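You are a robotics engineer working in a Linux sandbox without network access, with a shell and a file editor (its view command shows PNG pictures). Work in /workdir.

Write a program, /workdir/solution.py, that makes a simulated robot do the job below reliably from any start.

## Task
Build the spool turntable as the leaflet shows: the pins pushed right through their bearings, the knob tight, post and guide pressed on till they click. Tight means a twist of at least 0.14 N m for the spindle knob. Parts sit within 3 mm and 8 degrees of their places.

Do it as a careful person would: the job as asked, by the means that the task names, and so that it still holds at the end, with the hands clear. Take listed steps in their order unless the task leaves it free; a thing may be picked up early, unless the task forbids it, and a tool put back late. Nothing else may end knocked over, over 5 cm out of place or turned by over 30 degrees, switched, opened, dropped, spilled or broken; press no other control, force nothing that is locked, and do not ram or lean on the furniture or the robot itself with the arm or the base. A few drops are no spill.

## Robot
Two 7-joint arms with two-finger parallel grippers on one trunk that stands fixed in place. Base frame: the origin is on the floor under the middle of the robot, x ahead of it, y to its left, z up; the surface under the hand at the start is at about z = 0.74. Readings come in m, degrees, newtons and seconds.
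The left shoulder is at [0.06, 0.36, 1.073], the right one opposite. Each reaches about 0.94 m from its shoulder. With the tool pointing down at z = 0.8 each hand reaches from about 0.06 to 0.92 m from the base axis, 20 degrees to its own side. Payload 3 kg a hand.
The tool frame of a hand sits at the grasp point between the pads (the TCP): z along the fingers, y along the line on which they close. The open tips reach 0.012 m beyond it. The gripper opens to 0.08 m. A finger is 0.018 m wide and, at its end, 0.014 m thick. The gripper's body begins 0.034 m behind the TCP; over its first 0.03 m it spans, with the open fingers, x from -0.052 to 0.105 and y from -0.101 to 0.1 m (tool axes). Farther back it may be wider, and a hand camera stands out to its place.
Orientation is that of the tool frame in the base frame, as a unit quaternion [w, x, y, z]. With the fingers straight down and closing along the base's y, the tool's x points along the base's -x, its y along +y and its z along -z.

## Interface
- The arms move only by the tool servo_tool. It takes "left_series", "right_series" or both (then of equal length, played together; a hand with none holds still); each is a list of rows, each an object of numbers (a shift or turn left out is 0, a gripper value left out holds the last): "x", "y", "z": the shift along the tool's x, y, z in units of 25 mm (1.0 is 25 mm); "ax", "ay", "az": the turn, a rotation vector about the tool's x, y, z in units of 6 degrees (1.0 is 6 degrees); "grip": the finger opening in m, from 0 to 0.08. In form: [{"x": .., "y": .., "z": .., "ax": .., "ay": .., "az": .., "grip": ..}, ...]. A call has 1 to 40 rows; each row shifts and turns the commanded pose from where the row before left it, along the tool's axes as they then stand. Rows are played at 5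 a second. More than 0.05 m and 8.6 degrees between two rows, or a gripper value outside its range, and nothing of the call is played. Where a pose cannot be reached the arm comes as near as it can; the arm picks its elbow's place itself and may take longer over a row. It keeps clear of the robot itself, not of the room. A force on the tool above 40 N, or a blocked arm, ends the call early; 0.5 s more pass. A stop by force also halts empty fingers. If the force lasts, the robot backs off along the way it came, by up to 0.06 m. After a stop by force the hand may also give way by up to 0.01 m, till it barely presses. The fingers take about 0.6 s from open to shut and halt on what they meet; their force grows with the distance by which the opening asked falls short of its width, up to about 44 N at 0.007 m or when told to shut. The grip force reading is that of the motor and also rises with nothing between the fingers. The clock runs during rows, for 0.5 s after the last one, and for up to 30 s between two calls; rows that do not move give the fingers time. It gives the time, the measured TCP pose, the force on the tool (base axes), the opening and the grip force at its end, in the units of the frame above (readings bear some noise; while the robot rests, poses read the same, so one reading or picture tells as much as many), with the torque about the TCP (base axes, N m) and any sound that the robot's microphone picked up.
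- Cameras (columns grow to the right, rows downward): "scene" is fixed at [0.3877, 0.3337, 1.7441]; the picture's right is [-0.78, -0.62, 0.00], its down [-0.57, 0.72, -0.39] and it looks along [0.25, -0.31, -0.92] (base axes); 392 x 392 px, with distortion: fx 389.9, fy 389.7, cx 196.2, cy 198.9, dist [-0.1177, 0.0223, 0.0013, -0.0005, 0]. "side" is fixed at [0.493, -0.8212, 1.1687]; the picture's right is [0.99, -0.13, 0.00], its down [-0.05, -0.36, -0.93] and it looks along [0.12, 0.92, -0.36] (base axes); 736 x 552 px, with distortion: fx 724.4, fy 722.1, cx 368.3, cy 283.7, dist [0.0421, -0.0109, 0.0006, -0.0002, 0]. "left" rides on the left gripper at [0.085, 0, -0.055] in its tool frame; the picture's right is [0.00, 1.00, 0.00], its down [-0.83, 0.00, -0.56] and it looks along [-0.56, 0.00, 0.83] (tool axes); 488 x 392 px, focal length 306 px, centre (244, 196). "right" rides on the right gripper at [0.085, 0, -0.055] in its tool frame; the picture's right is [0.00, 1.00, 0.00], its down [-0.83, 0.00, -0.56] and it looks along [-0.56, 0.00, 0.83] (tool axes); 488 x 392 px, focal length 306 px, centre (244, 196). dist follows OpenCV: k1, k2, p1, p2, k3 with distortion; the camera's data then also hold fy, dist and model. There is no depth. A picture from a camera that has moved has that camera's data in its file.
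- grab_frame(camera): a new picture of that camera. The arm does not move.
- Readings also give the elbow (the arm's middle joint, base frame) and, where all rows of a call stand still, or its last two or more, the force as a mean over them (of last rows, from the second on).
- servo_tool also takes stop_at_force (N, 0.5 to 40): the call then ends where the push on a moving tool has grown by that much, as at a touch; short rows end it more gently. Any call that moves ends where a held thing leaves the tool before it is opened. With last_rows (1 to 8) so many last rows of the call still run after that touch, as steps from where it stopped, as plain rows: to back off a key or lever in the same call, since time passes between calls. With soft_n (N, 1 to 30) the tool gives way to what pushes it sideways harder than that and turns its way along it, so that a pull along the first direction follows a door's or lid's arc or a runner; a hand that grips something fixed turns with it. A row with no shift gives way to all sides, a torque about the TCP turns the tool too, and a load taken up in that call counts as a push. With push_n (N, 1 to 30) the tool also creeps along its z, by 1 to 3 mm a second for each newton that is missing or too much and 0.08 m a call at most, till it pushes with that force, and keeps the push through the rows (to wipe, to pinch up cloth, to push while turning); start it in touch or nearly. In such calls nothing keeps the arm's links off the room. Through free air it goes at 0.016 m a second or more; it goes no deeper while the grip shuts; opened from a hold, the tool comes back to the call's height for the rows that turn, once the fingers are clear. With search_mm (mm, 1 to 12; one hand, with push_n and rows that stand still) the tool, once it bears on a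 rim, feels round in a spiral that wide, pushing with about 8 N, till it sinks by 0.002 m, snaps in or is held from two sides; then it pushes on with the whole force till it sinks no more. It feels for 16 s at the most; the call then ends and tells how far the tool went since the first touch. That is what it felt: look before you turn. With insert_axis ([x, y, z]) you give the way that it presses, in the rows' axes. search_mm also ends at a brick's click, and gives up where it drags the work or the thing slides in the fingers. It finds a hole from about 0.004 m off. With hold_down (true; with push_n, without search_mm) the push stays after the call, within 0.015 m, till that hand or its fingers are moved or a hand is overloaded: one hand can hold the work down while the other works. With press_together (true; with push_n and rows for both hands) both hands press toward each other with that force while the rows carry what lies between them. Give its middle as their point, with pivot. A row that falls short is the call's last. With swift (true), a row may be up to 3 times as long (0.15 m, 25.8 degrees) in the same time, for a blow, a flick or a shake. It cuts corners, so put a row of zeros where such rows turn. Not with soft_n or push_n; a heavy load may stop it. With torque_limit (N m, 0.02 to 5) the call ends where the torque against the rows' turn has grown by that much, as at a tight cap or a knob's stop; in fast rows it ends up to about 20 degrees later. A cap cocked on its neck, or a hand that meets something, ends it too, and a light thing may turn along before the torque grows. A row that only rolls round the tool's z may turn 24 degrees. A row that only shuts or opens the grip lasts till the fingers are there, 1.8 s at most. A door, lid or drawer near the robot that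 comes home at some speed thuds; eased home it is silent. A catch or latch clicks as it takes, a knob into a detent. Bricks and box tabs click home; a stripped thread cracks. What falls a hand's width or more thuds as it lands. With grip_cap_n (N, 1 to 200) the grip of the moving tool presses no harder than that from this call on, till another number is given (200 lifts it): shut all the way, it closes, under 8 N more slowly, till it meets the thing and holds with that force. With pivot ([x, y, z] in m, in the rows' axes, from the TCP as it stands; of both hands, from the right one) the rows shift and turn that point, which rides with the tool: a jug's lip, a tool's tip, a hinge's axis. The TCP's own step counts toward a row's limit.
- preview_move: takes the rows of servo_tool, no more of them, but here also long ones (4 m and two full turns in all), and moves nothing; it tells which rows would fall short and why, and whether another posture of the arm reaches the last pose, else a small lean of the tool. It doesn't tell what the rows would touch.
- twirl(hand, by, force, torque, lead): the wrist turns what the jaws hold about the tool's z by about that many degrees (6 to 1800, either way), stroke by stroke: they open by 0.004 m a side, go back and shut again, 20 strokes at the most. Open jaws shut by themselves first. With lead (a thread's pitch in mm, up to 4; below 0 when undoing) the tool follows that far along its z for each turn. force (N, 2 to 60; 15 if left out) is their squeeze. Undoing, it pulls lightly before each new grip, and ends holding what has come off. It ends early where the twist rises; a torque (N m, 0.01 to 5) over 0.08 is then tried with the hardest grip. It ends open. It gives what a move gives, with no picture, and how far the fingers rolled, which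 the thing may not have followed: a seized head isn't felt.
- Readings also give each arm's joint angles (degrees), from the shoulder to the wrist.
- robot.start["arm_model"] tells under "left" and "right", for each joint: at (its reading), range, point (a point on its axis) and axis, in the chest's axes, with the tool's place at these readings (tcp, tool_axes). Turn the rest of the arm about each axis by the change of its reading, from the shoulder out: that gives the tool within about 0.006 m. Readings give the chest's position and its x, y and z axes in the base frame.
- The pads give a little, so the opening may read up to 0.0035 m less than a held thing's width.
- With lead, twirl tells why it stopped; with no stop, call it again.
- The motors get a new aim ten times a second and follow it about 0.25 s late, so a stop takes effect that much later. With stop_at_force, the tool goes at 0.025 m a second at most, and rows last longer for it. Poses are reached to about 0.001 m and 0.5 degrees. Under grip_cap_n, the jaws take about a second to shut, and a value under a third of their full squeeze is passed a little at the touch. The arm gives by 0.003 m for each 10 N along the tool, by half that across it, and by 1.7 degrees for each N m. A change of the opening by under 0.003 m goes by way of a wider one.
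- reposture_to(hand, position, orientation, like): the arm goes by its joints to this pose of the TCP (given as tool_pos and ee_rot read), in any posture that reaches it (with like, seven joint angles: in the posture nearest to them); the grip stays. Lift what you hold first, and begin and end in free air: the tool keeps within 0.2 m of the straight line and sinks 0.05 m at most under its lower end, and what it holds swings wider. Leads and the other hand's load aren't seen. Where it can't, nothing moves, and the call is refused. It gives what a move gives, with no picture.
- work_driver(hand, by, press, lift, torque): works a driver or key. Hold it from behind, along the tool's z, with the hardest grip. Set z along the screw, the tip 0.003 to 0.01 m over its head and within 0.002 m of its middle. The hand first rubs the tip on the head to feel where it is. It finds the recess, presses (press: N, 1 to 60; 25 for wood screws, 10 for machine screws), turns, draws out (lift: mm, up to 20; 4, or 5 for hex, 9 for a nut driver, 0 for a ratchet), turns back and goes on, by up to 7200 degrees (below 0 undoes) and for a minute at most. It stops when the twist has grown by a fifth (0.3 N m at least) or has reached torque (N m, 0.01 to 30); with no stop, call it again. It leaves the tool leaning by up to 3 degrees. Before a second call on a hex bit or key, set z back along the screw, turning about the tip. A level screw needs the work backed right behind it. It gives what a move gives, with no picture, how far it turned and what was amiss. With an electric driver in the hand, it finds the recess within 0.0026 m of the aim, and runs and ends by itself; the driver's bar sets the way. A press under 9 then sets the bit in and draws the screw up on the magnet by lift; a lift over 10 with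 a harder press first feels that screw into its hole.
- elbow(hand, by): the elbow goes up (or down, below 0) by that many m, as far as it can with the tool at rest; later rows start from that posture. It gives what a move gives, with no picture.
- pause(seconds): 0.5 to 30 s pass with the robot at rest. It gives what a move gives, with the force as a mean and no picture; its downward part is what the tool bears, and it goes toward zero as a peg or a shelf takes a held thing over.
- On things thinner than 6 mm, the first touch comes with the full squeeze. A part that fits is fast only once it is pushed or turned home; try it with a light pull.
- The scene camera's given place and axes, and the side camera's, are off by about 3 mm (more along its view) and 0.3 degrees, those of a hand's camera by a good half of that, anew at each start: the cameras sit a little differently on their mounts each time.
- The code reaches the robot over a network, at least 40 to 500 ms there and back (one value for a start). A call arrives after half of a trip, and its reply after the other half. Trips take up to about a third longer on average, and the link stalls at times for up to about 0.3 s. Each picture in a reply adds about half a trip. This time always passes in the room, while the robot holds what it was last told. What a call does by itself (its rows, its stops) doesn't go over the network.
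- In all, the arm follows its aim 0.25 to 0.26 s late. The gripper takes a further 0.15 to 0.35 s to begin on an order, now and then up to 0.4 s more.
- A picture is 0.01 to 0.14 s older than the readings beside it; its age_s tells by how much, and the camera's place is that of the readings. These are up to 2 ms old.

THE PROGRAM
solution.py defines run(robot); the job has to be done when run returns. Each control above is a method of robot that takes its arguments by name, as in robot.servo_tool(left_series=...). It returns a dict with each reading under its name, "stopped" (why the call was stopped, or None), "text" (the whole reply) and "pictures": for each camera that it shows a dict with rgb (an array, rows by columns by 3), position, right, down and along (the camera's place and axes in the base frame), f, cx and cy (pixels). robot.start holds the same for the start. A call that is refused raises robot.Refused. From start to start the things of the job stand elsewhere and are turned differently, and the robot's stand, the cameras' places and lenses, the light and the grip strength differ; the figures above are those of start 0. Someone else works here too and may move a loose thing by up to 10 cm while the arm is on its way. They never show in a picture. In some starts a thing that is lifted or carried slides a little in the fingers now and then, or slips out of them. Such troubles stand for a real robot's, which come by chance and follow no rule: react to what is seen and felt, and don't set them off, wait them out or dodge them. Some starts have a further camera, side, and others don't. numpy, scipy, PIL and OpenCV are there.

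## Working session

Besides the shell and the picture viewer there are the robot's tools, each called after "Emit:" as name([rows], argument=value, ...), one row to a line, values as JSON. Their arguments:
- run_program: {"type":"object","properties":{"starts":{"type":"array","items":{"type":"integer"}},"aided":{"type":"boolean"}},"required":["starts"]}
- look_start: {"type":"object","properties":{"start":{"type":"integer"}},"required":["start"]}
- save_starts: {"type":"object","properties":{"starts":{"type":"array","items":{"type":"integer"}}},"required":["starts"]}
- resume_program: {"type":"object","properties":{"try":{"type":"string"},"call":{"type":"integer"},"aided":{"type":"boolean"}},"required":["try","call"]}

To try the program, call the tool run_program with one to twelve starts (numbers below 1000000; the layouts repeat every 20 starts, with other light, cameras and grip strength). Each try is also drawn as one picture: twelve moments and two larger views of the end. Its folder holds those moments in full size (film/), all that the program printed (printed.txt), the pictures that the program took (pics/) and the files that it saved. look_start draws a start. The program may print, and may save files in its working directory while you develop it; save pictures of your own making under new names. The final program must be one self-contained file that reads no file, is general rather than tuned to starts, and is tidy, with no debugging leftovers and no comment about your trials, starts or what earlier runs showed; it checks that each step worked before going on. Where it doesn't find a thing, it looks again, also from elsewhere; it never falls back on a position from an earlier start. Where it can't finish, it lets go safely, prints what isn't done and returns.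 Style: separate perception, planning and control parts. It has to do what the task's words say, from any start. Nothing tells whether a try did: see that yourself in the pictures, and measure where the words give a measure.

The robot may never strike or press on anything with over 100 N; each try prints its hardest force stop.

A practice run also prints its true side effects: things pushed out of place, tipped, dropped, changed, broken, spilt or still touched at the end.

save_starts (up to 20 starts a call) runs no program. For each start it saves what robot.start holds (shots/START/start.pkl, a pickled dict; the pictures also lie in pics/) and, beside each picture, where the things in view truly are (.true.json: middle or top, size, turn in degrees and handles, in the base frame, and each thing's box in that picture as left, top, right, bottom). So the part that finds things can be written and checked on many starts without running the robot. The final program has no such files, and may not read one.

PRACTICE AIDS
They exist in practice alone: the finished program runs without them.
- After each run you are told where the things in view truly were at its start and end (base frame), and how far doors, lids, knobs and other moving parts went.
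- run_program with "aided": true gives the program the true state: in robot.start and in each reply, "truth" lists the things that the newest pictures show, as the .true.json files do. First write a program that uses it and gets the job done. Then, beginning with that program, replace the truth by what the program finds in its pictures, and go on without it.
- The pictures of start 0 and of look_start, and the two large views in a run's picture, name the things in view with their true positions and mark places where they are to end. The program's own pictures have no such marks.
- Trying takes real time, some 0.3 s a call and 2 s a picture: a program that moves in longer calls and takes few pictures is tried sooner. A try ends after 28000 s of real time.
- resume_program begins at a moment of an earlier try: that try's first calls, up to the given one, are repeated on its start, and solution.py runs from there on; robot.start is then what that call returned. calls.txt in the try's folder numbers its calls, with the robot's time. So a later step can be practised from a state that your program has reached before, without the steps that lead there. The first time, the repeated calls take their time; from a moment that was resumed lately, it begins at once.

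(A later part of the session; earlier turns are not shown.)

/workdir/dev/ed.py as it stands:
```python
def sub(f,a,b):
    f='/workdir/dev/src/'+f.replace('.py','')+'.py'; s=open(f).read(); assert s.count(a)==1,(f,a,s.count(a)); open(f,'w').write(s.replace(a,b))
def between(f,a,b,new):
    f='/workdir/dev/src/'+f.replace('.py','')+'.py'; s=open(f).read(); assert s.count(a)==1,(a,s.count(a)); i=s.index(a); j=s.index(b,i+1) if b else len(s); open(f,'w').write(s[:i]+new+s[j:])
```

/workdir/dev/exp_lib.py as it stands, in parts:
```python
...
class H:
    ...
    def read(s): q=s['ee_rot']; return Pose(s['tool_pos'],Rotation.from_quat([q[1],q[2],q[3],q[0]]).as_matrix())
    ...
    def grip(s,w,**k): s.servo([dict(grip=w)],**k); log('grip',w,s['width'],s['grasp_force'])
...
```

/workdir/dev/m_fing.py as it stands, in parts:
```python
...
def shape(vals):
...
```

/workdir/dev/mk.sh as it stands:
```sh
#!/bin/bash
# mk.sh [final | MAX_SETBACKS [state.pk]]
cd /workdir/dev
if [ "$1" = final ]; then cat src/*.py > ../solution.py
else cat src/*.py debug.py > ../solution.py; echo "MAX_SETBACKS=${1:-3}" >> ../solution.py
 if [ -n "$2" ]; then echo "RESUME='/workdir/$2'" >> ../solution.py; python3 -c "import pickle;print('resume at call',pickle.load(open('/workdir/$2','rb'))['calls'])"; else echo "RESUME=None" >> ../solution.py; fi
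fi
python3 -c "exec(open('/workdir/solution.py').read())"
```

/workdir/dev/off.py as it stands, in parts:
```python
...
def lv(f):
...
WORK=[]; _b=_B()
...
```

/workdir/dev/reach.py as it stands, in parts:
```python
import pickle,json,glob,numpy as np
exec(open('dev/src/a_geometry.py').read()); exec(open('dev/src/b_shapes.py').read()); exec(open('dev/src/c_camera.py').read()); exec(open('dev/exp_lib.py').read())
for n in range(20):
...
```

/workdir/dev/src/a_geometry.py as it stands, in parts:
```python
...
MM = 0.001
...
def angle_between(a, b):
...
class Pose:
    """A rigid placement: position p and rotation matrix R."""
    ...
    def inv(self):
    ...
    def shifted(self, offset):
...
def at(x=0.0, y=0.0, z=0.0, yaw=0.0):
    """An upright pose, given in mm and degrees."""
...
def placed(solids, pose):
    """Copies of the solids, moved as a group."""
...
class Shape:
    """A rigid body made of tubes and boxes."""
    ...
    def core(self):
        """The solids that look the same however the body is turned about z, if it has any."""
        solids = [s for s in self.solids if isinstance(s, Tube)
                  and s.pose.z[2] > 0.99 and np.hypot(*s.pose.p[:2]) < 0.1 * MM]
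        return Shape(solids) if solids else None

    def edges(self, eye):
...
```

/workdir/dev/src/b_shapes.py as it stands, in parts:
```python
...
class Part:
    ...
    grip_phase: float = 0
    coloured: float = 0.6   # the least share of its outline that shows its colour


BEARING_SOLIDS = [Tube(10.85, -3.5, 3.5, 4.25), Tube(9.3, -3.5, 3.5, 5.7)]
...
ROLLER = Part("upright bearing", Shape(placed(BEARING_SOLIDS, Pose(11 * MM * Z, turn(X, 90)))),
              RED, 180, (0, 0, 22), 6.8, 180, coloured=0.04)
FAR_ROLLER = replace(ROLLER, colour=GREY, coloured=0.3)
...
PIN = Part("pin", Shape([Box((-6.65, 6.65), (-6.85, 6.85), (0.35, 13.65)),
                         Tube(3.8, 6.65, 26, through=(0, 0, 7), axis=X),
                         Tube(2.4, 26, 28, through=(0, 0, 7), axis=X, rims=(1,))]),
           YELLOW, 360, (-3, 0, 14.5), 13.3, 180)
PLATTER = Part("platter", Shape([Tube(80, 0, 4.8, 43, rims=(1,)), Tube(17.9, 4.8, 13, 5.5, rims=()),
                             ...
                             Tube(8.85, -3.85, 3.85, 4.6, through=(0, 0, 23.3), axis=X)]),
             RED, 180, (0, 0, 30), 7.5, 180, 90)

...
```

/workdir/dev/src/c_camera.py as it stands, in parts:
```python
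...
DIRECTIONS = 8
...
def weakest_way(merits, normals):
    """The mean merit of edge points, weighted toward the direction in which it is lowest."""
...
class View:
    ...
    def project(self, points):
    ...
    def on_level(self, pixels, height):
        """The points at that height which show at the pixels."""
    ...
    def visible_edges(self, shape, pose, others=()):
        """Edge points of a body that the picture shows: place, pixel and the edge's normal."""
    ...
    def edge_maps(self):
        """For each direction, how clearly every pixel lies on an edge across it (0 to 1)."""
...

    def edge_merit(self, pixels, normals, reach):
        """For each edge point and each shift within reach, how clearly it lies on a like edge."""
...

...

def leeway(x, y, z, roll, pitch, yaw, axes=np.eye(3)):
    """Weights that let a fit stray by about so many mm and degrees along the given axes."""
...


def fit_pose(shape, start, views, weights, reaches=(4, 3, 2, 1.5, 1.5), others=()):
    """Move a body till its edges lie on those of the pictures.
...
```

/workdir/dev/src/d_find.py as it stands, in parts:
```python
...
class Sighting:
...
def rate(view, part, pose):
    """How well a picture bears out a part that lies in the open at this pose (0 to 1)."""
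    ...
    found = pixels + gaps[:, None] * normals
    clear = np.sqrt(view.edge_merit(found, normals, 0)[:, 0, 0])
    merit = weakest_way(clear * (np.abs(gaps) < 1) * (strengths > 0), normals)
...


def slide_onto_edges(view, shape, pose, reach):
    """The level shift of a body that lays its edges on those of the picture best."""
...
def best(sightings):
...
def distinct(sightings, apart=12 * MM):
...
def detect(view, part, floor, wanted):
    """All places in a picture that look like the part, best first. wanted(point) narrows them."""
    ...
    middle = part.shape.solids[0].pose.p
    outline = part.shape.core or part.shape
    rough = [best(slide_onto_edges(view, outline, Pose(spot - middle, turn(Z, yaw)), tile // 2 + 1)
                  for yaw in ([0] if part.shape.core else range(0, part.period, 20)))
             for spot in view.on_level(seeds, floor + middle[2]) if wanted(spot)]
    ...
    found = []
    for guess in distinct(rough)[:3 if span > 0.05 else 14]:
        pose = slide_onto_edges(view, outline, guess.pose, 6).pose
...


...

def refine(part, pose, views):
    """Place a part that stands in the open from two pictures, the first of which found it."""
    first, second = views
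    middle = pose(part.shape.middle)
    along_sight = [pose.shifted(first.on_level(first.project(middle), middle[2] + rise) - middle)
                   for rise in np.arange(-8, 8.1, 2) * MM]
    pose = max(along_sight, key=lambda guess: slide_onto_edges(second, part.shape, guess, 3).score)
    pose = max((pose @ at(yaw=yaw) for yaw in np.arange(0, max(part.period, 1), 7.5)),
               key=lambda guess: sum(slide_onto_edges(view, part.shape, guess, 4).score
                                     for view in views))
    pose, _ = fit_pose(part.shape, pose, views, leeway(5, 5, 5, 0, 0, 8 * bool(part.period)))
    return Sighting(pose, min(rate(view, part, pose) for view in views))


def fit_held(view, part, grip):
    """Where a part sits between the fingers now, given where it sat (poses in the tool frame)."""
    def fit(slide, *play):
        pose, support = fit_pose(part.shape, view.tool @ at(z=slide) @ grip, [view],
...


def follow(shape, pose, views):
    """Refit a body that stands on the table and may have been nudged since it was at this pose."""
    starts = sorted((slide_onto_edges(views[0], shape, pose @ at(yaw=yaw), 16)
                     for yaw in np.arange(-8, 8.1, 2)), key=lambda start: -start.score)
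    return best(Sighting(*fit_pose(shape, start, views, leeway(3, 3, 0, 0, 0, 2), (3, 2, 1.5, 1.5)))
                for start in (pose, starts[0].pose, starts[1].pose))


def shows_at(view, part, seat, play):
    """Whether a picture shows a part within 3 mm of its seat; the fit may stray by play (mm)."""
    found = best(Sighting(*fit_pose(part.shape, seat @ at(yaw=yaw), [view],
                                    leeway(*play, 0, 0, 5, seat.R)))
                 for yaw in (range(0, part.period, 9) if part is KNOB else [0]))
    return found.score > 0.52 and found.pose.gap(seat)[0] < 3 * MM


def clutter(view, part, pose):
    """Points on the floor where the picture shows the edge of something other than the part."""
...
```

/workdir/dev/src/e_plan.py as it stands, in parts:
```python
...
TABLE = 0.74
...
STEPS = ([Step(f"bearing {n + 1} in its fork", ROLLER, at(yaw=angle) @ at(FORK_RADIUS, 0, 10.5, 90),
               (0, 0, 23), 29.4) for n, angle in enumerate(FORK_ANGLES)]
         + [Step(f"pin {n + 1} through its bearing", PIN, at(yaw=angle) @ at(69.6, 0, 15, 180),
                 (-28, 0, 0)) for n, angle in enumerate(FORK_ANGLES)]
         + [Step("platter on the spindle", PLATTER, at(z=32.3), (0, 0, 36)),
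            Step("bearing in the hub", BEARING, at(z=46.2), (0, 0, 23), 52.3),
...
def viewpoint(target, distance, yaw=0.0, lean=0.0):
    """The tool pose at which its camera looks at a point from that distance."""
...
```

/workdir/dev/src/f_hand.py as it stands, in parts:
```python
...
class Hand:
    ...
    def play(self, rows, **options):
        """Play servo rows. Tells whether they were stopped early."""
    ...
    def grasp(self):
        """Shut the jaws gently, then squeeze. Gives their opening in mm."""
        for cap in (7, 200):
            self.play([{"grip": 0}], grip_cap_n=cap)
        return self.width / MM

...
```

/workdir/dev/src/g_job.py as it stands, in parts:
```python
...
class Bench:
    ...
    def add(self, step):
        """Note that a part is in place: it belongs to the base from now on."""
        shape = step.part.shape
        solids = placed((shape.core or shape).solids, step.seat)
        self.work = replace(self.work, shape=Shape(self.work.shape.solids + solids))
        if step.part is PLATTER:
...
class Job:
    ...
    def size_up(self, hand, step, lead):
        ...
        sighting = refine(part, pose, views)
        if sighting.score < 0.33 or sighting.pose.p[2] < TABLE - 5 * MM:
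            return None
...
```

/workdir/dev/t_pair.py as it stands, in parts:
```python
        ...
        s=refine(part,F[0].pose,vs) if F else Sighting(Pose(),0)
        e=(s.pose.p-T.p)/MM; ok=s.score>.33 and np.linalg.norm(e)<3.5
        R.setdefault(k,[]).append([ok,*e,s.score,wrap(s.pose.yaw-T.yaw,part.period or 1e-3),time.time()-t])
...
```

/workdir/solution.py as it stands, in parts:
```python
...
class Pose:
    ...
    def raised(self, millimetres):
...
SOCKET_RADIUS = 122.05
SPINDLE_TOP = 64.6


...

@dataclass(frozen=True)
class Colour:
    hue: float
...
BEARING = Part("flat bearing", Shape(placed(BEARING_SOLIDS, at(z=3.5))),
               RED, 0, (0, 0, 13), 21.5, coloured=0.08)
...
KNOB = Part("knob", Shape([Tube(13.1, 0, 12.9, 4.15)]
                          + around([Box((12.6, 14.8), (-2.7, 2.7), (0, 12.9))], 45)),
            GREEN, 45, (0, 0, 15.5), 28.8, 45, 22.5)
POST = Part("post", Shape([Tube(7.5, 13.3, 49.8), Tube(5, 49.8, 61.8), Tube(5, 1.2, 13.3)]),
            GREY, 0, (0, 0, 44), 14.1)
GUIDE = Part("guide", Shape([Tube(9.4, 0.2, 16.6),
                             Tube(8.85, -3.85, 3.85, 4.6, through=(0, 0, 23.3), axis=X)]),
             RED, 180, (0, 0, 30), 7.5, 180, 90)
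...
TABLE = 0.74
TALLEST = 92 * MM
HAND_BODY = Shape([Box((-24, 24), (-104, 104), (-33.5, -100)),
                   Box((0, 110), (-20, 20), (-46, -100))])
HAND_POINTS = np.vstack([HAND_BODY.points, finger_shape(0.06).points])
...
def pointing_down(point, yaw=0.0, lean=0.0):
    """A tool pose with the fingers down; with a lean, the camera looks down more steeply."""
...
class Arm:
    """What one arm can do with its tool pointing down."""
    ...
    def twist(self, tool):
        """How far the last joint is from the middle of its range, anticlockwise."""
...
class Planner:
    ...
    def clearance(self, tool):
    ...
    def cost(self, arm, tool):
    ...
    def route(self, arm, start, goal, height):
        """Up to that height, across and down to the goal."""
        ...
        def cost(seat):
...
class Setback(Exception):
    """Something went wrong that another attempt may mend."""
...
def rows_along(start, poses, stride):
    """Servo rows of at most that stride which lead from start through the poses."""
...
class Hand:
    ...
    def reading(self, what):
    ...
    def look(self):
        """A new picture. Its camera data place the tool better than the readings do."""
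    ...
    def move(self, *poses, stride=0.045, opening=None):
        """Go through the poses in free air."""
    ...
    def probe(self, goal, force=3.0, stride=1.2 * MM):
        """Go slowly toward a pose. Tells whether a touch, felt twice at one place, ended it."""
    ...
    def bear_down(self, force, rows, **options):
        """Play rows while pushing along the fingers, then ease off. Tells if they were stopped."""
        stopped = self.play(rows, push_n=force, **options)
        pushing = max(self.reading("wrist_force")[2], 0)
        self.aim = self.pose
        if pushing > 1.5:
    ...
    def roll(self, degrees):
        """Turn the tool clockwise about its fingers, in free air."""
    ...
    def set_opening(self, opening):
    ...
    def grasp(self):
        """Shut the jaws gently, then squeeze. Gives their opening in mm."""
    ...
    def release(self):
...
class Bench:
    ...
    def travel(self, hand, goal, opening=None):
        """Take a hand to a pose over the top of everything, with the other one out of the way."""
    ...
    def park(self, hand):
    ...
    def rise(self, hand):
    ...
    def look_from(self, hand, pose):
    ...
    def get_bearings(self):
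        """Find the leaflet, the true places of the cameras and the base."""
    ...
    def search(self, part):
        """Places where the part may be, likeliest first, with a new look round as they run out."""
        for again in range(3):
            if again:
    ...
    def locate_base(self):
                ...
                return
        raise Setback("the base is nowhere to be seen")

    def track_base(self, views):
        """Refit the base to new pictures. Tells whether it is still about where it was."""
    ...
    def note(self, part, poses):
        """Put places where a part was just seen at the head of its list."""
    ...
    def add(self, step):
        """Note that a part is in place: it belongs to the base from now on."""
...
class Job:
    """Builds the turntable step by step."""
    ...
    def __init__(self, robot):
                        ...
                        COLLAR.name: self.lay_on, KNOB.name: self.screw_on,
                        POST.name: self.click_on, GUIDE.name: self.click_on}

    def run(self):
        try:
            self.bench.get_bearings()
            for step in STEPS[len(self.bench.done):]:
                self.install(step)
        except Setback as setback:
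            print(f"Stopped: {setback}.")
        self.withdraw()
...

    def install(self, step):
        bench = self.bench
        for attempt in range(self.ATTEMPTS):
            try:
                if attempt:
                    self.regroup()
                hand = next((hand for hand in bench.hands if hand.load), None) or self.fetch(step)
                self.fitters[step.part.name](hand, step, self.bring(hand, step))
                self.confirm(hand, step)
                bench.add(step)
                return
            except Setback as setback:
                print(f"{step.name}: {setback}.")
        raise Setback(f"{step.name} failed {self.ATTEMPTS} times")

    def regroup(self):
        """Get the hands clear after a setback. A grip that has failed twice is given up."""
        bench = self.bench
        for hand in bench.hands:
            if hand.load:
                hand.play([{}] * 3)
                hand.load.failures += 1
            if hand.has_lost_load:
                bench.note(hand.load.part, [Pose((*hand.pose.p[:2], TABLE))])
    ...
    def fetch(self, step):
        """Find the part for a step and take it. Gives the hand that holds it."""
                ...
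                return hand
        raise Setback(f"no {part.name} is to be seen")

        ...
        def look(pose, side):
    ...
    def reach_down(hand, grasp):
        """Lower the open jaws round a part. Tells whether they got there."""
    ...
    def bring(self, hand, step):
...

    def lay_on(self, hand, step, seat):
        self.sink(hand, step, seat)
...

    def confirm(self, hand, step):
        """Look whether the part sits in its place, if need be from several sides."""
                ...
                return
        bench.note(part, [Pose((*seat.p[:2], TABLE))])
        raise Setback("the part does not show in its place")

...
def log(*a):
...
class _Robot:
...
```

```bash
cd /workdir; cat > /tmp/e.py <<'E'
exec(open('/workdir/dev/ed.py').read())
sub('b_shapes','''    coloured: float = 0.6   # the least share of its outline that shows its colour
''','''    coloured: float = 0.6   # the least share of its outline that shows its colour
    roundish: bool = True   # its round core alone is enough to find it by
''')
sub('b_shapes','6.8, 180, coloured=0.04)','6.8, 180, coloured=0.04, roundish=False)')
sub('b_shapes','13.3, 180)','13.3, 180, roundish=False)')
sub('b_shapes','7.5, 180, 90)','7.5, 180, 90, roundish=False)')
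sub('a_geometry','''        """The solids that look the same however the body is turned about z, if it has any."""
        solids = [s for s in self.solids if isinstance(s, Tube)
                  and s.pose.z[2] > 0.99 and np.hypot(*s.pose.p[:2]) < 0.1 * MM]
        return Shape(solids) if solids else None
''','''        """The solids that look the same however the body is turned about z."""
        return Shape([s for s in self.solids if isinstance(s, Tube)
                      and s.pose.z[2] > 0.99 and np.hypot(*s.pose.p[:2]) < 0.1 * MM])
''')
sub('d_find','outline = part.shape.core or part.shape','outline = part.shape.core if part.roundish else part.shape')
sub('d_find','[0] if part.shape.core else','[0] if part.roundish else')
sub('d_find','distinct(rough)[:3 if span > 0.05 else 14]','distinct(rough, 4 * MM)[:4 if span > 0.05 else 18]')
between('d_find','def refine','def fit_held','''def refine(part, pose, views):
    """Place a part that lies in the open from two pictures, the first of which showed it so."""
    def place(pose, first, second):
        middle = pose(part.shape.middle)
        along_sight = [pose.shifted(first.on_level(first.project(middle), level) - middle)
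                       for level in middle[2] + np.arange(-8, 8.1, 2) * MM]
        pose = max(along_sight, key=lambda at: slide_onto_edges(second, part.shape, at, 3).score)
        pose = max((pose @ at(yaw=yaw) for yaw in np.arange(0, max(part.period, 1), 7.5)),
                   key=lambda guess: sum(slide_onto_edges(view, part.shape, guess, 4).score
                                         for view in views))
        pose, _ = fit_pose(part.shape, pose, views, leeway(5, 5, 5, 0, 0, 8 * bool(part.period)))
        return Sighting(pose, np.sqrt(rate(first, part, pose) * rate(second, part, pose)))
    others = detect(views[1], part, pose.p[2], lambda point: np.linalg.norm(point - pose.p) < 0.04)
    return best([place(pose, *views)] + [place(other.pose, *views[::-1]) for other in others[:2]])


''')
sub('d_find','key=lambda at: slide_onto_edges(second, part.shape, at, 3).score)','key=lambda one: slide_onto_edges(second, part.shape, one, 3).score)')
between('d_find','def follow','def shows_at','''def follow(shape, pose, views):
    """Refit a body that stands on the table and may have been nudged since it was at this pose."""
    places, _, normals = (values[::2] for values in views[0].visible_edges(shape, pose))
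    if len(places) < 15:
        return Sighting(pose, 0.0)
    span = np.arange(-12, 12.1, 0.75) * MM
    shifts = np.array(list(itertools.product(span, span, [0])))
    starts = []
    for turned in (pose @ at(yaw=yaw) for yaw in np.arange(-7.5, 7.6, 1.5)):
        pixels = views[0].project((turned @ pose.inv())(places)[:, None] + shifts)
        merits = weakest_way(views[0].edge_merit(pixels, normals), normals)
        starts.append(Sighting(turned.shifted(shifts[merits.argmax()]), merits.max()))
    return best(Sighting(*fit_pose(shape, start, views, leeway(3, 3, 0, 0, 0, 2), (3, 2, 1.5, 1.5)))
                for start in (pose, best(starts).pose))


''')
between('c_camera','    def edge_merit','def leeway','''    def edge_merit(self, pixels, normals):
        """How clearly each edge point lies on a like edge at each of its trial pixels."""
        which = np.round(np.arctan2(normals[:, 1], normals[:, 0]) / np.pi * DIRECTIONS)
        cells = np.clip(np.round(pixels).astype(int), 0, self.size - 1)
        return self.edge_maps[which.astype(int)[:, None] % DIRECTIONS, cells[..., 1], cells[..., 0]]

    def best_shift(self, pixels, normals, reach):
        """The shift in the picture that lays edge points on edges best, and how well."""
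        shifts = np.mgrid[-reach:reach + 1, -reach:reach + 1].reshape(2, -1).T
        merits = weakest_way(self.edge_merit(np.round(pixels).astype(int)[:, None] + shifts,
                                             normals), normals)
        return shifts[merits.argmax()], float(merits.max())


''')
sub('d_find','view.edge_merit(found, normals, 0)[:, 0, 0]','view.edge_merit(found[:, None], normals)[:, 0]')
sub('g_job','sighting.score < 0.33','sighting.score < 0.36')
sub('f_hand','''        for cap in (7, 200):
            self.play([{"grip": 0}], grip_cap_n=cap)
''','''        self.play([{"grip": 4 * MM}], grip_cap_n=7)
        self.play([{"grip": 0}, {}], grip_cap_n=200)
''')
sub('e_plan','(0, 0, 23), 29.4)','(0, 0, 27), 29.4)')
E
python3 /tmp/e.py; sed -i 's/s.score>.33/s.score>.36/' dev/t_pair.py; export OMP_NUM_THREADS=1; python3 dev/t_pair.py roller guide > /tmp/o0 & python3 dev/t_pair.py pin knob post bearing collar platter > /tmp/o1; wait; cat /tmp/o0 /tmp/o1
```

```text
Traceback (most recent call last):
  File "/workdir/dev/t_pair.py", line 1, in <module>
    exec(open('dev/off.py').read())
    ~~~~^^^^^^^^^^^^^^^^^^^^^^^^^^^
  File "<string>", line 45, in <module>
  File "/workdir/dev/src/g_job.py", line 134, in add
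    solids = placed((shape.core or shape).solids, step.seat)
                     ^^^^^^^^^^
  File "/workdir/dev/src/a_geometry.py", line 218, in core
    return Shape([s for s in self.solids if isinstance(s, Tube)
  File "/workdir/dev/src/a_geometry.py", line 212, in __init__
    self.points = np.vstack(self.hulls)
                  ~~~~~~~~~^^^^^^^^^^^^
ValueError: need at least one array to concatenate
Traceback (most recent call last):
  File "/workdir/dev/t_pair.py", line 1, in <module>
    exec(open('dev/off.py').read())
    ~~~~^^^^^^^^^^^^^^^^^^^^^^^^^^^
  File "<string>", line 45, in <module>
  File "/workdir/dev/src/g_job.py", line 134, in add
    solids = placed((shape.core or shape).solids, step.seat)
                     ^^^^^^^^^^
  File "/workdir/dev/src/a_geometry.py", line 218, in core
    return Shape([s for s in self.solids if isinstance(s, Tube)
  File "/workdir/dev/src/a_geometry.py", line 212, in __init__
    self.points = np.vstack(self.hulls)
                  ~~~~~~~~~^^^^^^^^^^^^
ValueError: need at least one array to concatenate
```

```bash
cd /workdir; cat > /tmp/a.py <<'E'
exec(open('dev/off.py').read())
out=[]
for f in sorted(glob.glob('runs/019_start*/*_slide_in.pkl')+glob.glob('runs/02[12]_start*/*_slide_in.pkl')):
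    v=lv(f); k=v.d['done']; g0=Pose(*v.d['load'][1]); h=fit_held(v,PIN,g0); g=h.pose
    v.held=[(PIN.shape,v.tool@g)]; B=Pose((*v.base.p[:2],TABLE),v.base.R)
    a=follow(WORK[k].shape,B,[v]); seat=a.pose@STEPS[k].seat
    P,s=fit_pose(WORK[k].shape,a.pose,[v],leeway(3,3,3,2,2,2),(6,4,3,2,1.5,1.5))
    out.append(f"{v.tag[:-9]} {a.score:.2f} {(seat.p-v.tool(g.p))@seat.x/MM:.1f}"+(f" (free {s:.2f} dz{(P.p[2]-TABLE)/MM:.1f} tilt{angle_between(P.z,Z):.1f})" if a.score<.52 else ''))
print('; '.join(out))
E
OMP_NUM_THREADS=1 python3 /tmp/a.py
```

```text
Traceback (most recent call last):
  File "/tmp/a.py", line 1, in <module>
    exec(open('dev/off.py').read())
    ~~~~^^^^^^^^^^^^^^^^^^^^^^^^^^^
  File "<string>", line 45, in <module>
  File "/workdir/dev/src/g_job.py", line 134, in add
    solids = placed((shape.core or shape).solids, step.seat)
                     ^^^^^^^^^^
  File "/workdir/dev/src/a_geometry.py", line 218, in core
    return Shape([s for s in self.solids if isinstance(s, Tube)
  File "/workdir/dev/src/a_geometry.py", line 212, in __init__
    self.points = np.vstack(self.hulls)
                  ~~~~~~~~~^^^^^^^^^^^^
ValueError: need at least one array to concatenate
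```

```bash
cd /workdir; cat > /tmp/e.py <<'E'
exec(open('/workdir/dev/ed.py').read())
sub('g_job','''        shape = step.part.shape
        solids = placed((shape.core or shape).solids, step.seat)
''','''        solids = placed(step.part.outline.solids, step.seat)
''')
sub('b_shapes','''enough to find it by
''','''enough to find it by

    @property
    def outline(self):
        return self.shape.core if self.roundish else self.shape
''')
sub('d_find','    outline = part.shape.core if part.roundish else part.shape\n','    outline = part.outline\n')
E
python3 /tmp/e.py; export OMP_NUM_THREADS=1; (python3 dev/t_pair.py roller guide;  python3 /tmp/a.py) > /tmp/o0 2>&1 & python3 dev/t_pair.py pin knob post bearing collar platter > /tmp/o1 2>&1; wait; tail -n 20 /tmp/o0 /tmp/o1
```

```text
==> /tmp/o0 <==
  bad 16/153_look roller 0 [] [-657. -344. -746.] 0
roller 70 / 71 mean [-0.05  0.04  0.14] sd [0.87 0.86 0.37] score [0.36 0.5  0.56] yaw sd 0.9 t 0.7
guide 26 / 26 mean [-0.25  0.12  0.4 ] sd [0.67 0.83 0.22] score [0.41 0.56 0.63] yaw sd 0.9 t 1.1
0/134 0.66 -0.8; 0/168 0.87 0.9; 0/202 0.58 -0.3; 1/138 0.64 -0.1; 11/200 0.59 2.2; 11/222 0.54 -0.3; 11/259 0.69 0.4; 11/294 0.54 0.4; 12/146 0.63 -0.1; 12/180 0.78 -0.0; 12/215 0.79 2.1; 14/141 0.69 0.1; 14/174 0.63 -0.4; 14/206 0.72 1.1; 2/148 0.74 0.7; 2/180 0.70 -0.5; 2/215 0.74 -0.3; 4/201 0.66 0.1; 5/141 0.70 -0.3; 6/190 0.69 -0.5; 6/222 0.52 -0.3; 6/254 0.63 0.1; 7/145 0.47 -0.4 (free 0.59 dz0.6 tilt0.1); 7/178 0.68 -0.5; 7/211 0.70 0.9; 8/145 0.62 0.2; 8/179 0.65 0.2; 8/213 0.69 -0.2; 9/162 0.53 -0.6; 9/195 0.68 0.1; 9/228 0.65 3.6; 9/255 0.68 0.3; 1/151 0.64 0.0; 1/183 0.80 -0.4; 1/215 0.75 -0.3; 13/139 0.62 -0.3; 13/174 0.68 0.0; 13/209 0.75 0.0; 16/269 0.69 4.0; 16/292 0.62 0.6; 16/326 0.61 0.1; 16/359 0.63 -0.6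; 17/186 0.71 -0.3; 17/220 0.78 -0.0; 17/257 0.77 -0.6; 18/144 0.79 0.4; 18/180 0.61 0.5; 18/213 0.69 -0.2; 19/143 0.60 1.1; 19/165 0.62 5.2; 19/209 0.58 0.3; 19/244 0.69 -1.0; 19/280 0.65 -0.5; 31/148 0.65 -0.5; 31/182 0.73 0.8; 31/206 0.72 0.7; 31/237 0.82 0.6; 4/150 0.65 0.1; 4/186 0.74 1.0; 4/221 0.67 0.1; 5/140 0.76 0.6; 5/175 0.69 -0.1; 5/207 0.74 -0.1

==> /tmp/o1 <==
pin 61 / 61 mean [-0.19 -0.03  0.2 ] sd [0.78 0.87 0.27] score [0.48 0.53 0.58] yaw sd 0.4 t 2.1
platter 20 / 20 mean [-0.12  0.12  0.03] sd [0.55 0.61 0.32] score [0.59 0.6  0.63] yaw sd 4.6 t 2.0
bearing 19 / 19 mean [-0.19  0.08  0.51] sd [0.75 0.68 0.22] score [0.81 0.81 0.85] yaw sd 0.0 t 0.3
collar 22 / 22 mean [-0.15  0.2   0.32] sd [0.39 0.47 0.27] score [0.6  0.65 0.68] yaw sd 0.0 t 0.7
knob 20 / 20 mean [-0.24  0.12  0.47] sd [0.57 0.47 0.23] score [0.45 0.48 0.55] yaw sd 0.2 t 1.6
post 18 / 18 mean [-0.13  0.02  0.02] sd [0.87 0.71 0.22] score [0.56 0.6  0.67] yaw sd 0.0 t 0.6
```

```bash
cd /workdir; cat > /tmp/e.py <<'E'
exec(open('/workdir/dev/ed.py').read())
sub('f_hand','''        """Play rows while pushing along the fingers, then ease off. Tells if they were stopped."""
        stopped = self.play(rows, push_n=force, **options)
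        pushing = max(self.reading("wrist_force")[2], 0)
''','''        """Play rows while pushing along the fingers, then ease off. Tells what stopped them."""
        self.play(rows, push_n=force, **options)
        stopped, pushing = self.reply["stopped"] or "", self.reading("wrist_force")[2]
''')
sub('g_job','''                        POST.name: self.click_on, GUIDE.name: self.click_on}
''','''                        POST.name: self.click_on, GUIDE.name: self.click_on}
        self.menders = {PIN.name: self.pinch_home, BEARING.name: self.press_home,
                        KNOB.name: self.tighten}
        self.mends_left = 0
''')
between('g_job','    def install(self','    def regroup','''    def install(self, step):
        """Fit one part. If it was let go at its seat but is not right, mend that first."""
        bench, name, hand = self.bench, step.part.name, None
        self.mends_left = 0
        for attempt in range(self.ATTEMPTS):
            try:
                if attempt:
                    self.regroup()
                if self.mends_left:
                    self.mends_left -= 1
                    if name in self.menders:
                        self.menders[name](hand, bench.base @ step.seat)
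                else:
                    hand = hand if hand and hand.load else self.fetch(step)
                    self.fitters[name](hand, step, self.bring(hand, step))
                self.confirm(hand, step)
                bench.add(step)
                return
            except Setback as setback:
                print(f"{step.name}: {setback}.")
        raise Impasse(f"{step.name} failed {self.ATTEMPTS} times")

''')
sub('f_hand','''@dataclass
class Load:''','''class Impasse(Exception):
    """The job cannot go on."""


@dataclass
class Load:''')
sub('g_job','''        except Setback as setback:
            print(f"Stopped: {setback}.")''','''        except (Setback, Impasse) as trouble:
            print(f"Stopped: {trouble}.")''')
sub('g_job','raise Setback(f"no {part.name} is to be seen")','raise Impasse(f"no {part.name} is to be seen")')
sub('g_job','raise Setback("the base is nowhere to be seen")','raise Impasse("the base is nowhere to be seen")')
sub('g_job','for again in range(3):','for again in range(5):')
between('g_job','    def lay_on(self','    def confirm','''    def let_go(self, hand):
        hand.release()
        self.mends_left = 2

    def lay_on(self, hand, step, seat):
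        self.sink(hand, step, seat)
        hand.move(hand.aim.raised(0.7))
        self.let_go(hand)

    def press_in(self, hand, step, seat):
        self.lay_on(hand, step, seat)
        self.press_home(hand, seat)

    def press_home(self, hand, seat):
        """Push the bearing into its pocket with the fingertips."""
        pose = self.hover(hand, seat, (0, 0, 14), range(0, 360, 15), 13)
        hand.probe(pose, force=8)

    def hover(self, hand, frame, point, yaws, opening):
        """Take the empty hand to just over a point (mm), turned the easiest of these ways."""
        pose = min((frame @ pointing_down(np.array(point) * MM, yaw) for yaw in yaws),
                   key=lambda pose: self.planner.cost(hand.arm, pose))
        if self.planner.clearance(pose) < 5 * MM:
            raise Setback("there is no room for the hand")
        self.bench.rise(hand)
        self.bench.travel(hand, pose.raised(22), opening * MM)
        return pose

    def slide_in(self, hand, step, seat):
        """Start the pin in its hole, then push it through while bearing on the light base."""
        bench, goal = self.bench, seat.raised(0.2 + 0.8 * hand.load.failures) @ hand.load.grip.inv()

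        def slide(millimetres):
            hand.bear_down(3, [{}] * 2 + rows_along(
                goal, [goal.shifted(millimetres * MM * seat.x)], 1.5 * MM))
        for short in (25, 22):
            hand.move(goal.shifted(-short * MM * seat.x))
        hand.probe(goal.shifted(-16 * MM * seat.x))
        if hand.probe(hand.aim.raised(-4)):
            slide(16)
            hand.probe(hand.aim.shifted(((goal.p - hand.pose.p) @ seat.x + 2 * MM) * seat.x))
            view = hand.look()
            self.check_load(hand, view)
            seen = bench.track_base([view])
            short = ((bench.base @ step.seat).p - view.tool(hand.load.grip.p)) @ seat.x / MM
            if seen and short < 7:
                self.let_go(hand)
                if short > 1:
                    self.pinch_home(hand, bench.base @ step.seat)
                return
            slide(min(short - 17, -1))
        hand.move(hand.aim.shifted(-10 * MM * seat.x), stride=2 * MM)
        raise Setback("the pin did not go through")

    def pinch_home(self, hand, seat):
        """Squeeze the pin's head and the far side of its fork together."""
        if not self.reach_down(hand, self.hover(hand, seat, (8, 0, 18.5), (90, -90), 52)):
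            raise Setback("the jaws do not get round the fork")
        span = hand.grasp()
        hand.release()
        if span > PIN_LENGTH + 1.2:
            raise Setback("the pin is not right through")

    def click_on(self, hand, step, seat):
        hand.clicked = False
        self.sink(hand, step, seat, slack=7)
        for force in (12, 22):
            hand.probe(hand.aim.raised(-16), force=force, stride=2 * MM)
            if hand.clicked:
                break
        else:
            raise Setback("there was no click")
        self.let_go(hand)

    def screw_on(self, hand, step, seat):
        self.sink(hand, step, seat.raised(8.3), slack=1.5)
        self.wind(hand)
        self.let_go(hand)
        self.tighten(hand, seat)

    @staticmethod
    def wind(hand):
        """Turn the knob as far as the wrist goes. Tells whether it has come to bear."""
        rows = [{"az": 3.75}] * int((hand.arm.twist(hand.pose) + Arm.TWIST + 10) / 22.5)
        return "torque" in hand.bear_down(8, [{}] * 2 + rows + [{}] * 2, torque_limit=0.09)

    def tighten(self, hand, seat):
        """Turn the knob down stroke by stroke, bearing on it so that the base stays put."""
        height, snug = seat(KNOB.grip_point[2] * MM * Z)[2], False
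        if hand.pose.p[2] > height + 20 * MM and not self.reach_down(hand, self.hover(
                hand, seat, KNOB.grip_point, range(0, 360, 15), KNOB.width + 12)):
            raise Setback("the jaws do not get round the knob")
        for _ in range(18):
            axis = hand.pose.p
            hand.roll(-45 * int((Arm.TWIST + 10 - hand.arm.twist(hand.pose)) / 45))
            hand.move(pointing_down((*axis[:2], height), hand.pose.yaw))
            hand.set_opening(0)
            if abs(hand.width / MM - KNOB.width) > 3:
                hand.release()
                raise Setback("the knob is not on the spindle")
            tight = snug and "torque" in hand.bear_down(20, [{}] * 5 + [{"az": 0.25}] * 30,
                                                        torque_limit=KNOB_TORQUE)
            snug = tight or self.wind(hand)
            hand.release()
            if tight:
                self.bench.locate_base()
                return
        raise Setback("the knob does not get tight")

''')
sub('b_shapes','SPINDLE_TOP = 64.6\n','PIN_LENGTH = 34.8\n')
sub('e_plan','TALLEST = 92 * MM\n','TALLEST = 92 * MM\nKNOB_TORQUE = 0.24\n')
sub('g_job','''        bench.note(part, [Pose((*seat.p[:2], TABLE))])
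        raise Setback("the part does not show''','''        raise Setback("the part does not show''')
sub('g_job','''                    self.mends_left -= 1
''','''                    self.mends_left -= 1
                    bench.note(step.part, [bench.base @ step.seat])
''')
E
python3 /tmp/e.py; grep -n SPINDLE_TOP dev/src/*; dev/mk.sh 9 runs/022_start18/state10.pk; cat >> solution.py <<'E'
def run(robot):
    _S['job']=j=Job(_Robot(robot)); b=j.bench; _restore(b); R,L=b.hands
    try:
        seat=b.base@STEPS[9].seat
        # right: on the knob, camera away from the socket; left: fingertips on the socket
        pose=j.hover(R,seat,KNOB.grip_point,[0],41); j.reach_down(R,pose)
        P=b.base@pointing_down((.128,0,.045),180)
        L.move(*b.planner.route(L.arm,L.aim,P.shifted(b.base.x*.06),.87),opening=0); L.probe(P,stride=4*MM); L.probe(P.raised(-20))
        L.play([{}]*6,push_n=15,hold_down=True)
        R.grasp(); out=[]
        for i in range(22):
            R.play([{'az':-0.15 if i<16 else -0.7},{},{}]); out.append(f"{R.pose.yaw:.1f}:{R.reading('torque')[2]:.2f}/{R.reading('wrist_force')[2]:.0f}")
        print(*out)
        R.release(); L.aim=L.pose; L.move(L.aim.raised(20).shifted(b.base.x*.06)); b.park(L); b.rise(R)
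        # clearance of the pitched hand over the free table
        for lean in (20,27,-45,-55,-62,-70):
            T=pointing_down((.33,-.45,.74),-90,lean)
            R.move(*b.planner.route(R.arm,R.aim,T.raised(90),.84),opening=0.02); R.probe(T,stride=3*MM)
            print(lean,'tcp h',round(R.pose.p[2]/MM-740,1),'tilt',round(angle_between(R.pose.z,-Z),1),R.reading('wrist_force'),R.reading('torque'))
    except Exception: print(traceback.format_exc()[-300:])
E
```

```text
resume at call 383
```

Emit:
resume_program(try="022_start18", call=383, aided=true)

```text
start 18: the program ran to its end; ended at 779 s after 35 calls; force stops 1, the hardest at 40 N; side effects: none; picture: runs/023_start18/film.png
truly, at the start (base frame, m): turntable base middle [0.602, -0.01, 0.772], turned 90.0 degrees; ball bearing middle [0.589, 0.393, 0.757], turned -2.0 degrees; axle pin middle [0.499, 0.396, 0.753], turned 178.0 degrees; ball bearing middle [0.587, 0.338, 0.757], turned -2.0 degrees; axle pin middle [0.497, 0.341, 0.753], turned 178.0 degrees; ball bearing middle [0.586, 0.283, 0.757], turned -2.0 degrees; axle pin middle [0.496, 0.286, 0.753], turned 178.0 degrees; spool platter middle [0.521, -0.218, 0.756], turned -90.0 degrees; ball bearing middle [0.54, 0.224, 0.749], turned 149.0 degrees; spool collar middle [0.661, -0.5, 0.747], turned -112.0 degrees; spindle knob middle [0.403, -0.297, 0.746], turned -168.0 degrees; guide post middle [0.584, 0.198, 0.777], turned -92.0 degrees; filament guide middle [0.449, 0.173, 0.762], turned -111.0 degrees; bearing tray middle [0.527, 0.295, 0.748], turned -92.0 degrees; platter tray middle [0.548, -0.28, 0.746], turned -90.0 degrees; turntable leaflet middle [0.86, 0.093, 0.873], turned -74.0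 degrees
truly, at the end (base frame, m): turntable base middle [0.605, -0.008, 0.772], turned 90.0 degrees; ball bearing middle [0.56, -0.012, 0.761], turned -120.0 degrees; axle pin middle [0.553, -0.008, 0.761], turned -120.0 degrees; ball bearing middle [0.65, -0.011, 0.761], turned -60.0 degrees; axle pin middle [0.657, -0.007, 0.761], turned 120.0 degrees; ball bearing middle [0.606, -0.089, 0.761], turned 0.0 degrees; axle pin middle [0.606, -0.097, 0.761], turned 0.0 degrees; spool platter middle [0.605, -0.037, 0.782], turned -149.0 degrees; ball bearing middle [0.605, -0.037, 0.79], turned 100.0 degrees; spool collar middle [0.605, -0.037, 0.784], turned -127.0 degrees; spindle knob middle [0.605, -0.038, 0.801], turned 83.0 degrees; guide post middle [0.584, 0.197, 0.777], turned -92.0 degrees; filament guide middle [0.449, 0.173, 0.762], turned -112.0 degrees; bearing tray middle [0.527, 0.294, 0.748], turned -92.0 degrees; turntable leaflet middle [0.86, 0.093, 0.873], turned -74.0 degrees; platter tray middle [0.548, -0.279, 0.746], turned -90.0 degrees
90.6:-0.24/-0 91.5:-0.24/2 92.4:-0.19/-2 93.5:-0.24/0 94.2:-0.22/-0 95.4:-0.20/-0 96.2:-0.18/1 97.1:-0.17/1 97.9:-0.19/2 98.8:-0.18/2 99.9:-0.13/3 100.6:-0.15/-0 101.7:-0.12/2 102.5:-0.12/2 103.3:-0.07/0 104.4:-0.11/-0 108.8:-0.06/0 112.8:-0.02/4 116.9:0.00/3 121.4:-0.04/3 125.4:-0.04/3 129.7:0.04/2
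^^^^^^^^^^^^^^^^^^^^^^^^^^^^^^^^^^^^^
  File "solution.py", line 1050, in move
    raise Setback(self.reply["stopped"])
<run_path>.Setback: stopped in row 2 (left hand): the force on the tool passed its limit at 40 N (the readings are from after the stop); the commanded pose is now the measured one
```

```bash
cd /workdir; sed -i 's/KNOB_TORQUE = 0.24/KNOB_TORQUE = 0.26/' dev/src/e_plan.py; dev/mk.sh 20; cat >> solution.py <<'E'
def run(robot):
    _S['job']=j=Job(_Robot(robot)); b=j.bench; R,L=b.hands; rng=np.random.default_rng(int(abs(robot.start['left_tool_pos'][0])*1e4))
    j.make_room=lambda *a:None
    try:
        b.get_bearings()
        if abs(b.base.p[0]-.602)<.006 and abs(b.base.p[1]+.04)<.006:
          for lean in (20,27,-45,-55,-62,-70):
            T=pointing_down((.33,-.45,.74),-90,lean)
            b.travel(R,T.raised(100),0.02); R.probe(T,stride=3*MM)
            print(lean,'tcp h',round(R.pose.p[2]/MM-740,1),'tilt',round(angle_between(R.pose.z,-Z),1)); b.rise(R)
        out=[]
        for k,step in enumerate(STEPS):
          for rep in range(2 if k>=9 and k!=10 or k==6 else 1):
            try:
                b.search=lambda part:(b.leads[part.name].pop(0) for _ in range(min(3,len(b.leads[part.name]))))
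                h=j.fetch(step)
            except (Setback,Impasse): continue
            rows=rows_along(h.aim,[h.aim.raised(100)],0.012); rows[rng.integers(4,8)]['grip']=h.width+5*MM
            h.play(rows); h.aim=h.pose; h.load=None; p=np.r_[h.pose.p[:2],TABLE]; b.note(step.part,[Pose(p)]) if k>5 else 0
            def drop(side): return b.look_from(h,viewpoint(p,.17+.1*(k==6))@at(y=80*side*h.arm.side))
            drop(1); drop(-1)
            ts=[t for t in _S['truth'] if t['name'].split()[-1]==step.part.name.split()[-1]]
            if ts:
                t=min(ts,key=lambda t:np.linalg.norm(np.array(t['centre'])-p))
                log('DROP',step.part.name,'dist',round(np.linalg.norm((np.array(t['centre'])-p)[:2])/MM),'z',round(t['centre'][2]/MM-740),'tilt',t.get('tilt'))
            else: log('DROP',step.part.name,'unseen')
    except Exception: print(traceback.format_exc()[-300:])
E
```

```text
(no output)
```

Emit:
run_program(starts=[18,13,15,4], aided=true)

```text
start 18: the program ran to its end; ended at 610 s after 303 calls; force stops 0; side effects: none; picture: runs/024_start18/film.png
truly, at the start (base frame, m): turntable base middle [0.602, -0.01, 0.772], turned 90.0 degrees; ball bearing middle [0.589, 0.393, 0.757], turned -2.0 degrees; axle pin middle [0.499, 0.396, 0.753], turned 178.0 degrees; ball bearing middle [0.587, 0.338, 0.757], turned -2.0 degrees; axle pin middle [0.497, 0.341, 0.753], turned 178.0 degrees; ball bearing middle [0.586, 0.283, 0.757], turned -2.0 degrees; axle pin middle [0.496, 0.286, 0.753], turned 178.0 degrees; spool platter middle [0.521, -0.218, 0.756], turned -90.0 degrees; ball bearing middle [0.54, 0.224, 0.749], turned 149.0 degrees; spool collar middle [0.661, -0.5, 0.747], turned -112.0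 degrees; spindle knob middle [0.403, -0.297, 0.746], turned -168.0 degrees; guide post middle [0.584, 0.198, 0.777], turned -92.0 degrees; filament guide middle [0.449, 0.173, 0.762], turned -111.0 degrees; bearing tray middle [0.527, 0.295, 0.748], turned -92.0 degrees; platter tray middle [0.548, -0.28, 0.746], turned -90.0 degrees; turntable leaflet middle [0.86, 0.093, 0.873], turned -74.0 degrees
truly, at the end (base frame, m): turntable base middle [0.602, -0.01, 0.772], turned 90.0 degrees; ball bearing middle [0.59, 0.391, 0.757], turned -2.0 degrees; axle pin middle [0.5, 0.396, 0.753], turned 178.0 degrees; ball bearing middle [0.588, 0.336, 0.757], turned -2.0 degrees; axle pin middle [0.512, 0.338, 0.753], turned 178.0 degrees; ball bearing middle [0.588, 0.295, 0.752], turned -82.0 degrees; axle pin middle [0.495, 0.282, 0.753], turned 177.0 degrees; spool platter middle [0.519, -0.218, 0.76], turned -90.0 degrees; ball bearing middle [0.541, 0.221, 0.749], turned 148.0 degrees; spool collar middle [0.661, -0.501, 0.747], turned -112.0 degrees; spindle knob middle [0.404, -0.295, 0.746], turned -167.0 degrees; guide post middle [0.584, 0.196, 0.777], turned -92.0 degrees; filament guide middle [0.446, 0.171, 0.762], turned -112.0 degrees; bearing tray middle [0.527, 0.293, 0.748], turned -92.0 degrees; printed pulley middle [0.448, -0.68, 0.753], turned -90.0 degrees; cable clip packet middle [0.548, -0.675, 0.753], turned -86.0 degrees
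20 tcp h 14.5 tilt 19.8
27 tcp h 14.9 tilt 26.9
-45 tcp h 14.8 tilt 44.9
-55 tcp h 14.0 tilt 54.8
-62 tcp h 13.6 tilt 62.0
-70 tcp h 12.3 tilt 70.1

start 13: the program ran to its end; ended at 529 s after 295 calls; force stops 0; side effects: none; picture: runs/024_start13/film.png
truly, at the start (base frame, m): turntable base middle [0.601, 0.172, 0.772], turned -161.0 degrees; ball bearing middle [0.656, 0.55, 0.757], turned 0.0 degrees; axle pin middle [0.566, 0.55, 0.753], turned -180.0 degrees; ball bearing middle [0.656, 0.495, 0.757], turned 0.0 degrees; axle pin middle [0.566, 0.495, 0.753], turned -180.0 degrees; ball bearing middle [0.656, 0.44, 0.757], turned 0.0 degrees; axle pin middle [0.566, 0.44, 0.753], turned -180.0 degrees; spool platter middle [0.63, -0.105, 0.756], turned -132.0 degrees; ball bearing middle [0.61, 0.4, 0.749], turned -90.0 degrees; spool collar middle [0.661, -0.322, 0.747], turned 81.0 degrees; spindle knob middle [0.455, -0.338, 0.746], turned -4.0 degrees; guide post middle [0.658, 0.355, 0.777], turned -90.0 degrees; filament guide middle [0.435, 0.263, 0.756], turned 1.0 degrees; platter tray middle [0.626, -0.115, 0.746], turned -82.0 degrees; bearing tray middle [0.598, 0.45, 0.748], turned -90.0 degrees
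truly, at the end (base frame, m): turntable base middle [0.601, 0.172, 0.772], turned -161.0 degrees; ball bearing middle [0.659, 0.524, 0.749], turned 86.0 degrees; axle pin middle [0.566, 0.549, 0.753], turned -180.0 degrees; ball bearing middle [0.658, 0.502, 0.753], turned -101.0 degrees; axle pin middle [0.565, 0.493, 0.753], turned 176.0 degrees; ball bearing middle [0.694, 0.434, 0.757], turned -3.0 degrees; axle pin middle [0.517, 0.44, 0.753], turned 180.0 degrees; spool platter middle [0.629, -0.104, 0.756], turned -132.0 degrees; ball bearing middle [0.608, 0.398, 0.749], turned -91.0 degrees; spool collar middle [0.662, -0.323, 0.747], turned 80.0 degrees; spindle knob middle [0.459, -0.339, 0.746], turned -7.0 degrees; guide post middle [0.645, 0.404, 0.754], turned -49.0 degrees; filament guide middle [0.437, 0.262, 0.756], turned 1.0 degrees; printed pulley middle [0.498, -0.53, 0.753], turned -90.0 degrees; printed cube middle [0.498, -0.62, 0.757], turned -82.0 degrees; bearing tray middle [0.598, 0.448, 0.748], turned -90.0 degrees

start 15: the program ran to its end; ended at 501 s after 292 calls; force stops 0; side effects: none; picture: runs/024_start15/film.png
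truly, at the start (base frame, m): turntable base middle [0.518, 0.072, 0.772], turned -94.0 degrees; ball bearing middle [0.548, 0.451, 0.757], turned -5.0 degrees; axle pin middle [0.458, 0.459, 0.753], turned 175.0 degrees; ball bearing middle [0.543, 0.396, 0.757], turned -5.0 degrees; axle pin middle [0.453, 0.405, 0.753], turned 175.0 degrees; ball bearing middle [0.538, 0.341, 0.757], turned -5.0 degrees; axle pin middle [0.448, 0.35, 0.753], turned 175.0 degrees; spool platter middle [0.52, -0.185, 0.756], turned -79.0 degrees; ball bearing middle [0.488, 0.306, 0.749], turned -95.0 degrees; spool collar middle [0.534, -0.446, 0.747], turned 66.0 degrees; spindle knob middle [0.348, -0.188, 0.746], turned 66.0 degrees; guide post middle [0.531, 0.257, 0.777], turned -95.0 degrees; filament guide middle [0.402, 0.283, 0.762], turned -37.0 degrees; bearing tray middle [0.48, 0.357, 0.748], turned -95.0 degrees; platter tray middle [0.528, -0.23, 0.746], turned -79.0 degrees; turntable leaflet middle [0.822, 0.175, 0.873], turned -92.0 degrees
truly, at the end (base frame, m): turntable base middle [0.518, 0.072, 0.772], turned -94.0 degrees; ball bearing middle [0.551, 0.48, 0.749], turned -88.0 degrees; axle pin middle [0.454, 0.46, 0.753], turned 174.0 degrees; ball bearing middle [0.543, 0.394, 0.757], turned -6.0 degrees; axle pin middle [0.455, 0.402, 0.753], turned 174.0 degrees; ball bearing middle [0.541, 0.378, 0.752], turned 76.0 degrees; axle pin middle [0.528, 0.34, 0.754], turned -3.0 degrees; spool platter middle [0.52, -0.186, 0.756], turned -79.0 degrees; ball bearing middle [0.485, 0.305, 0.749], turned -96.0 degrees; spool collar middle [0.533, -0.444, 0.747], turned 66.0 degrees; spindle knob middle [0.351, -0.188, 0.746], turned 66.0 degrees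; guide post middle [0.483, 0.251, 0.754], turned -92.0 degrees; filament guide middle [0.398, 0.284, 0.762], turned -38.0 degrees; bearing tray middle [0.479, 0.356, 0.748], turned -96.0 degrees; printed pulley middle [0.398, -0.63, 0.753], turned -90.0 degrees; cable clip packet middle [0.498, -0.625, 0.753], turned -86.0 degrees

start 4: the program ran to its end; ended at 521 s after 297 calls; force stops 0; side effects: none; picture: runs/024_start4/film.png
truly, at the start (base frame, m): turntable base middle [0.536, 0.199, 0.772], turned -4.0 degrees; ball bearing middle [0.649, 0.555, 0.757], turned 0.0 degrees; axle pin middle [0.559, 0.554, 0.753], turned -180.0 degrees; ball bearing middle [0.649, 0.5, 0.757], turned 0.0 degrees; axle pin middle [0.559, 0.499, 0.753], turned -180.0 degrees; ball bearing middle [0.649, 0.445, 0.757], turned 0.0 degrees; axle pin middle [0.559, 0.444, 0.753], turned -180.0 degrees; spool platter middle [0.604, -0.035, 0.756], turned -103.0 degrees; ball bearing middle [0.612, 0.398, 0.749], turned -36.0 degrees; spool collar middle [0.77, -0.2, 0.747], turned 69.0 degrees; spindle knob middle [0.559, -0.198, 0.752], turned -83.0 degrees; guide post middle [0.651, 0.36, 0.777], turned -90.0 degrees; filament guide middle [0.579, 0.354, 0.762], turned 77.0 degrees; bearing tray middle [0.591, 0.454, 0.748], turned -90.0 degrees; platter tray middle [0.594, -0.079, 0.746], turned -103.0 degrees; turntable leaflet middle [0.895, 0.207, 0.873], turned -98.0 degrees
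truly, at the end (base frame, m): turntable base middle [0.536, 0.199, 0.772], turned -4.0 degrees; ball bearing middle [0.675, 0.554, 0.757], turned 0.0 degrees; axle pin middle [0.555, 0.554, 0.753], turned -179.0 degrees; ball bearing middle [0.649, 0.499, 0.757], turned 0.0 degrees; axle pin middle [0.56, 0.498, 0.753], turned -179.0 degrees; ball bearing middle [0.661, 0.419, 0.749], turned 110.0 degrees; axle pin middle [0.558, 0.445, 0.753], turned 164.0 degrees; spool platter middle [0.603, -0.036, 0.756], turned -103.0 degrees; ball bearing middle [0.613, 0.396, 0.749], turned -35.0 degrees; spool collar middle [0.77, -0.201, 0.747], turned 68.0 degrees; spindle knob middle [0.556, -0.198, 0.752], turned -83.0 degrees; guide post middle [0.544, 0.432, 0.754], turned -116.0 degrees; filament guide middle [0.582, 0.353, 0.762], turned 75.0 degrees; bearing tray middle [0.591, 0.454, 0.748], turned -90.0 degrees; printed pulley middle [0.498, -0.53, 0.753], turned -90.0 degrees; turntable leaflet middle [0.895, 0.207, 0.873], turned -98.0 degrees
```

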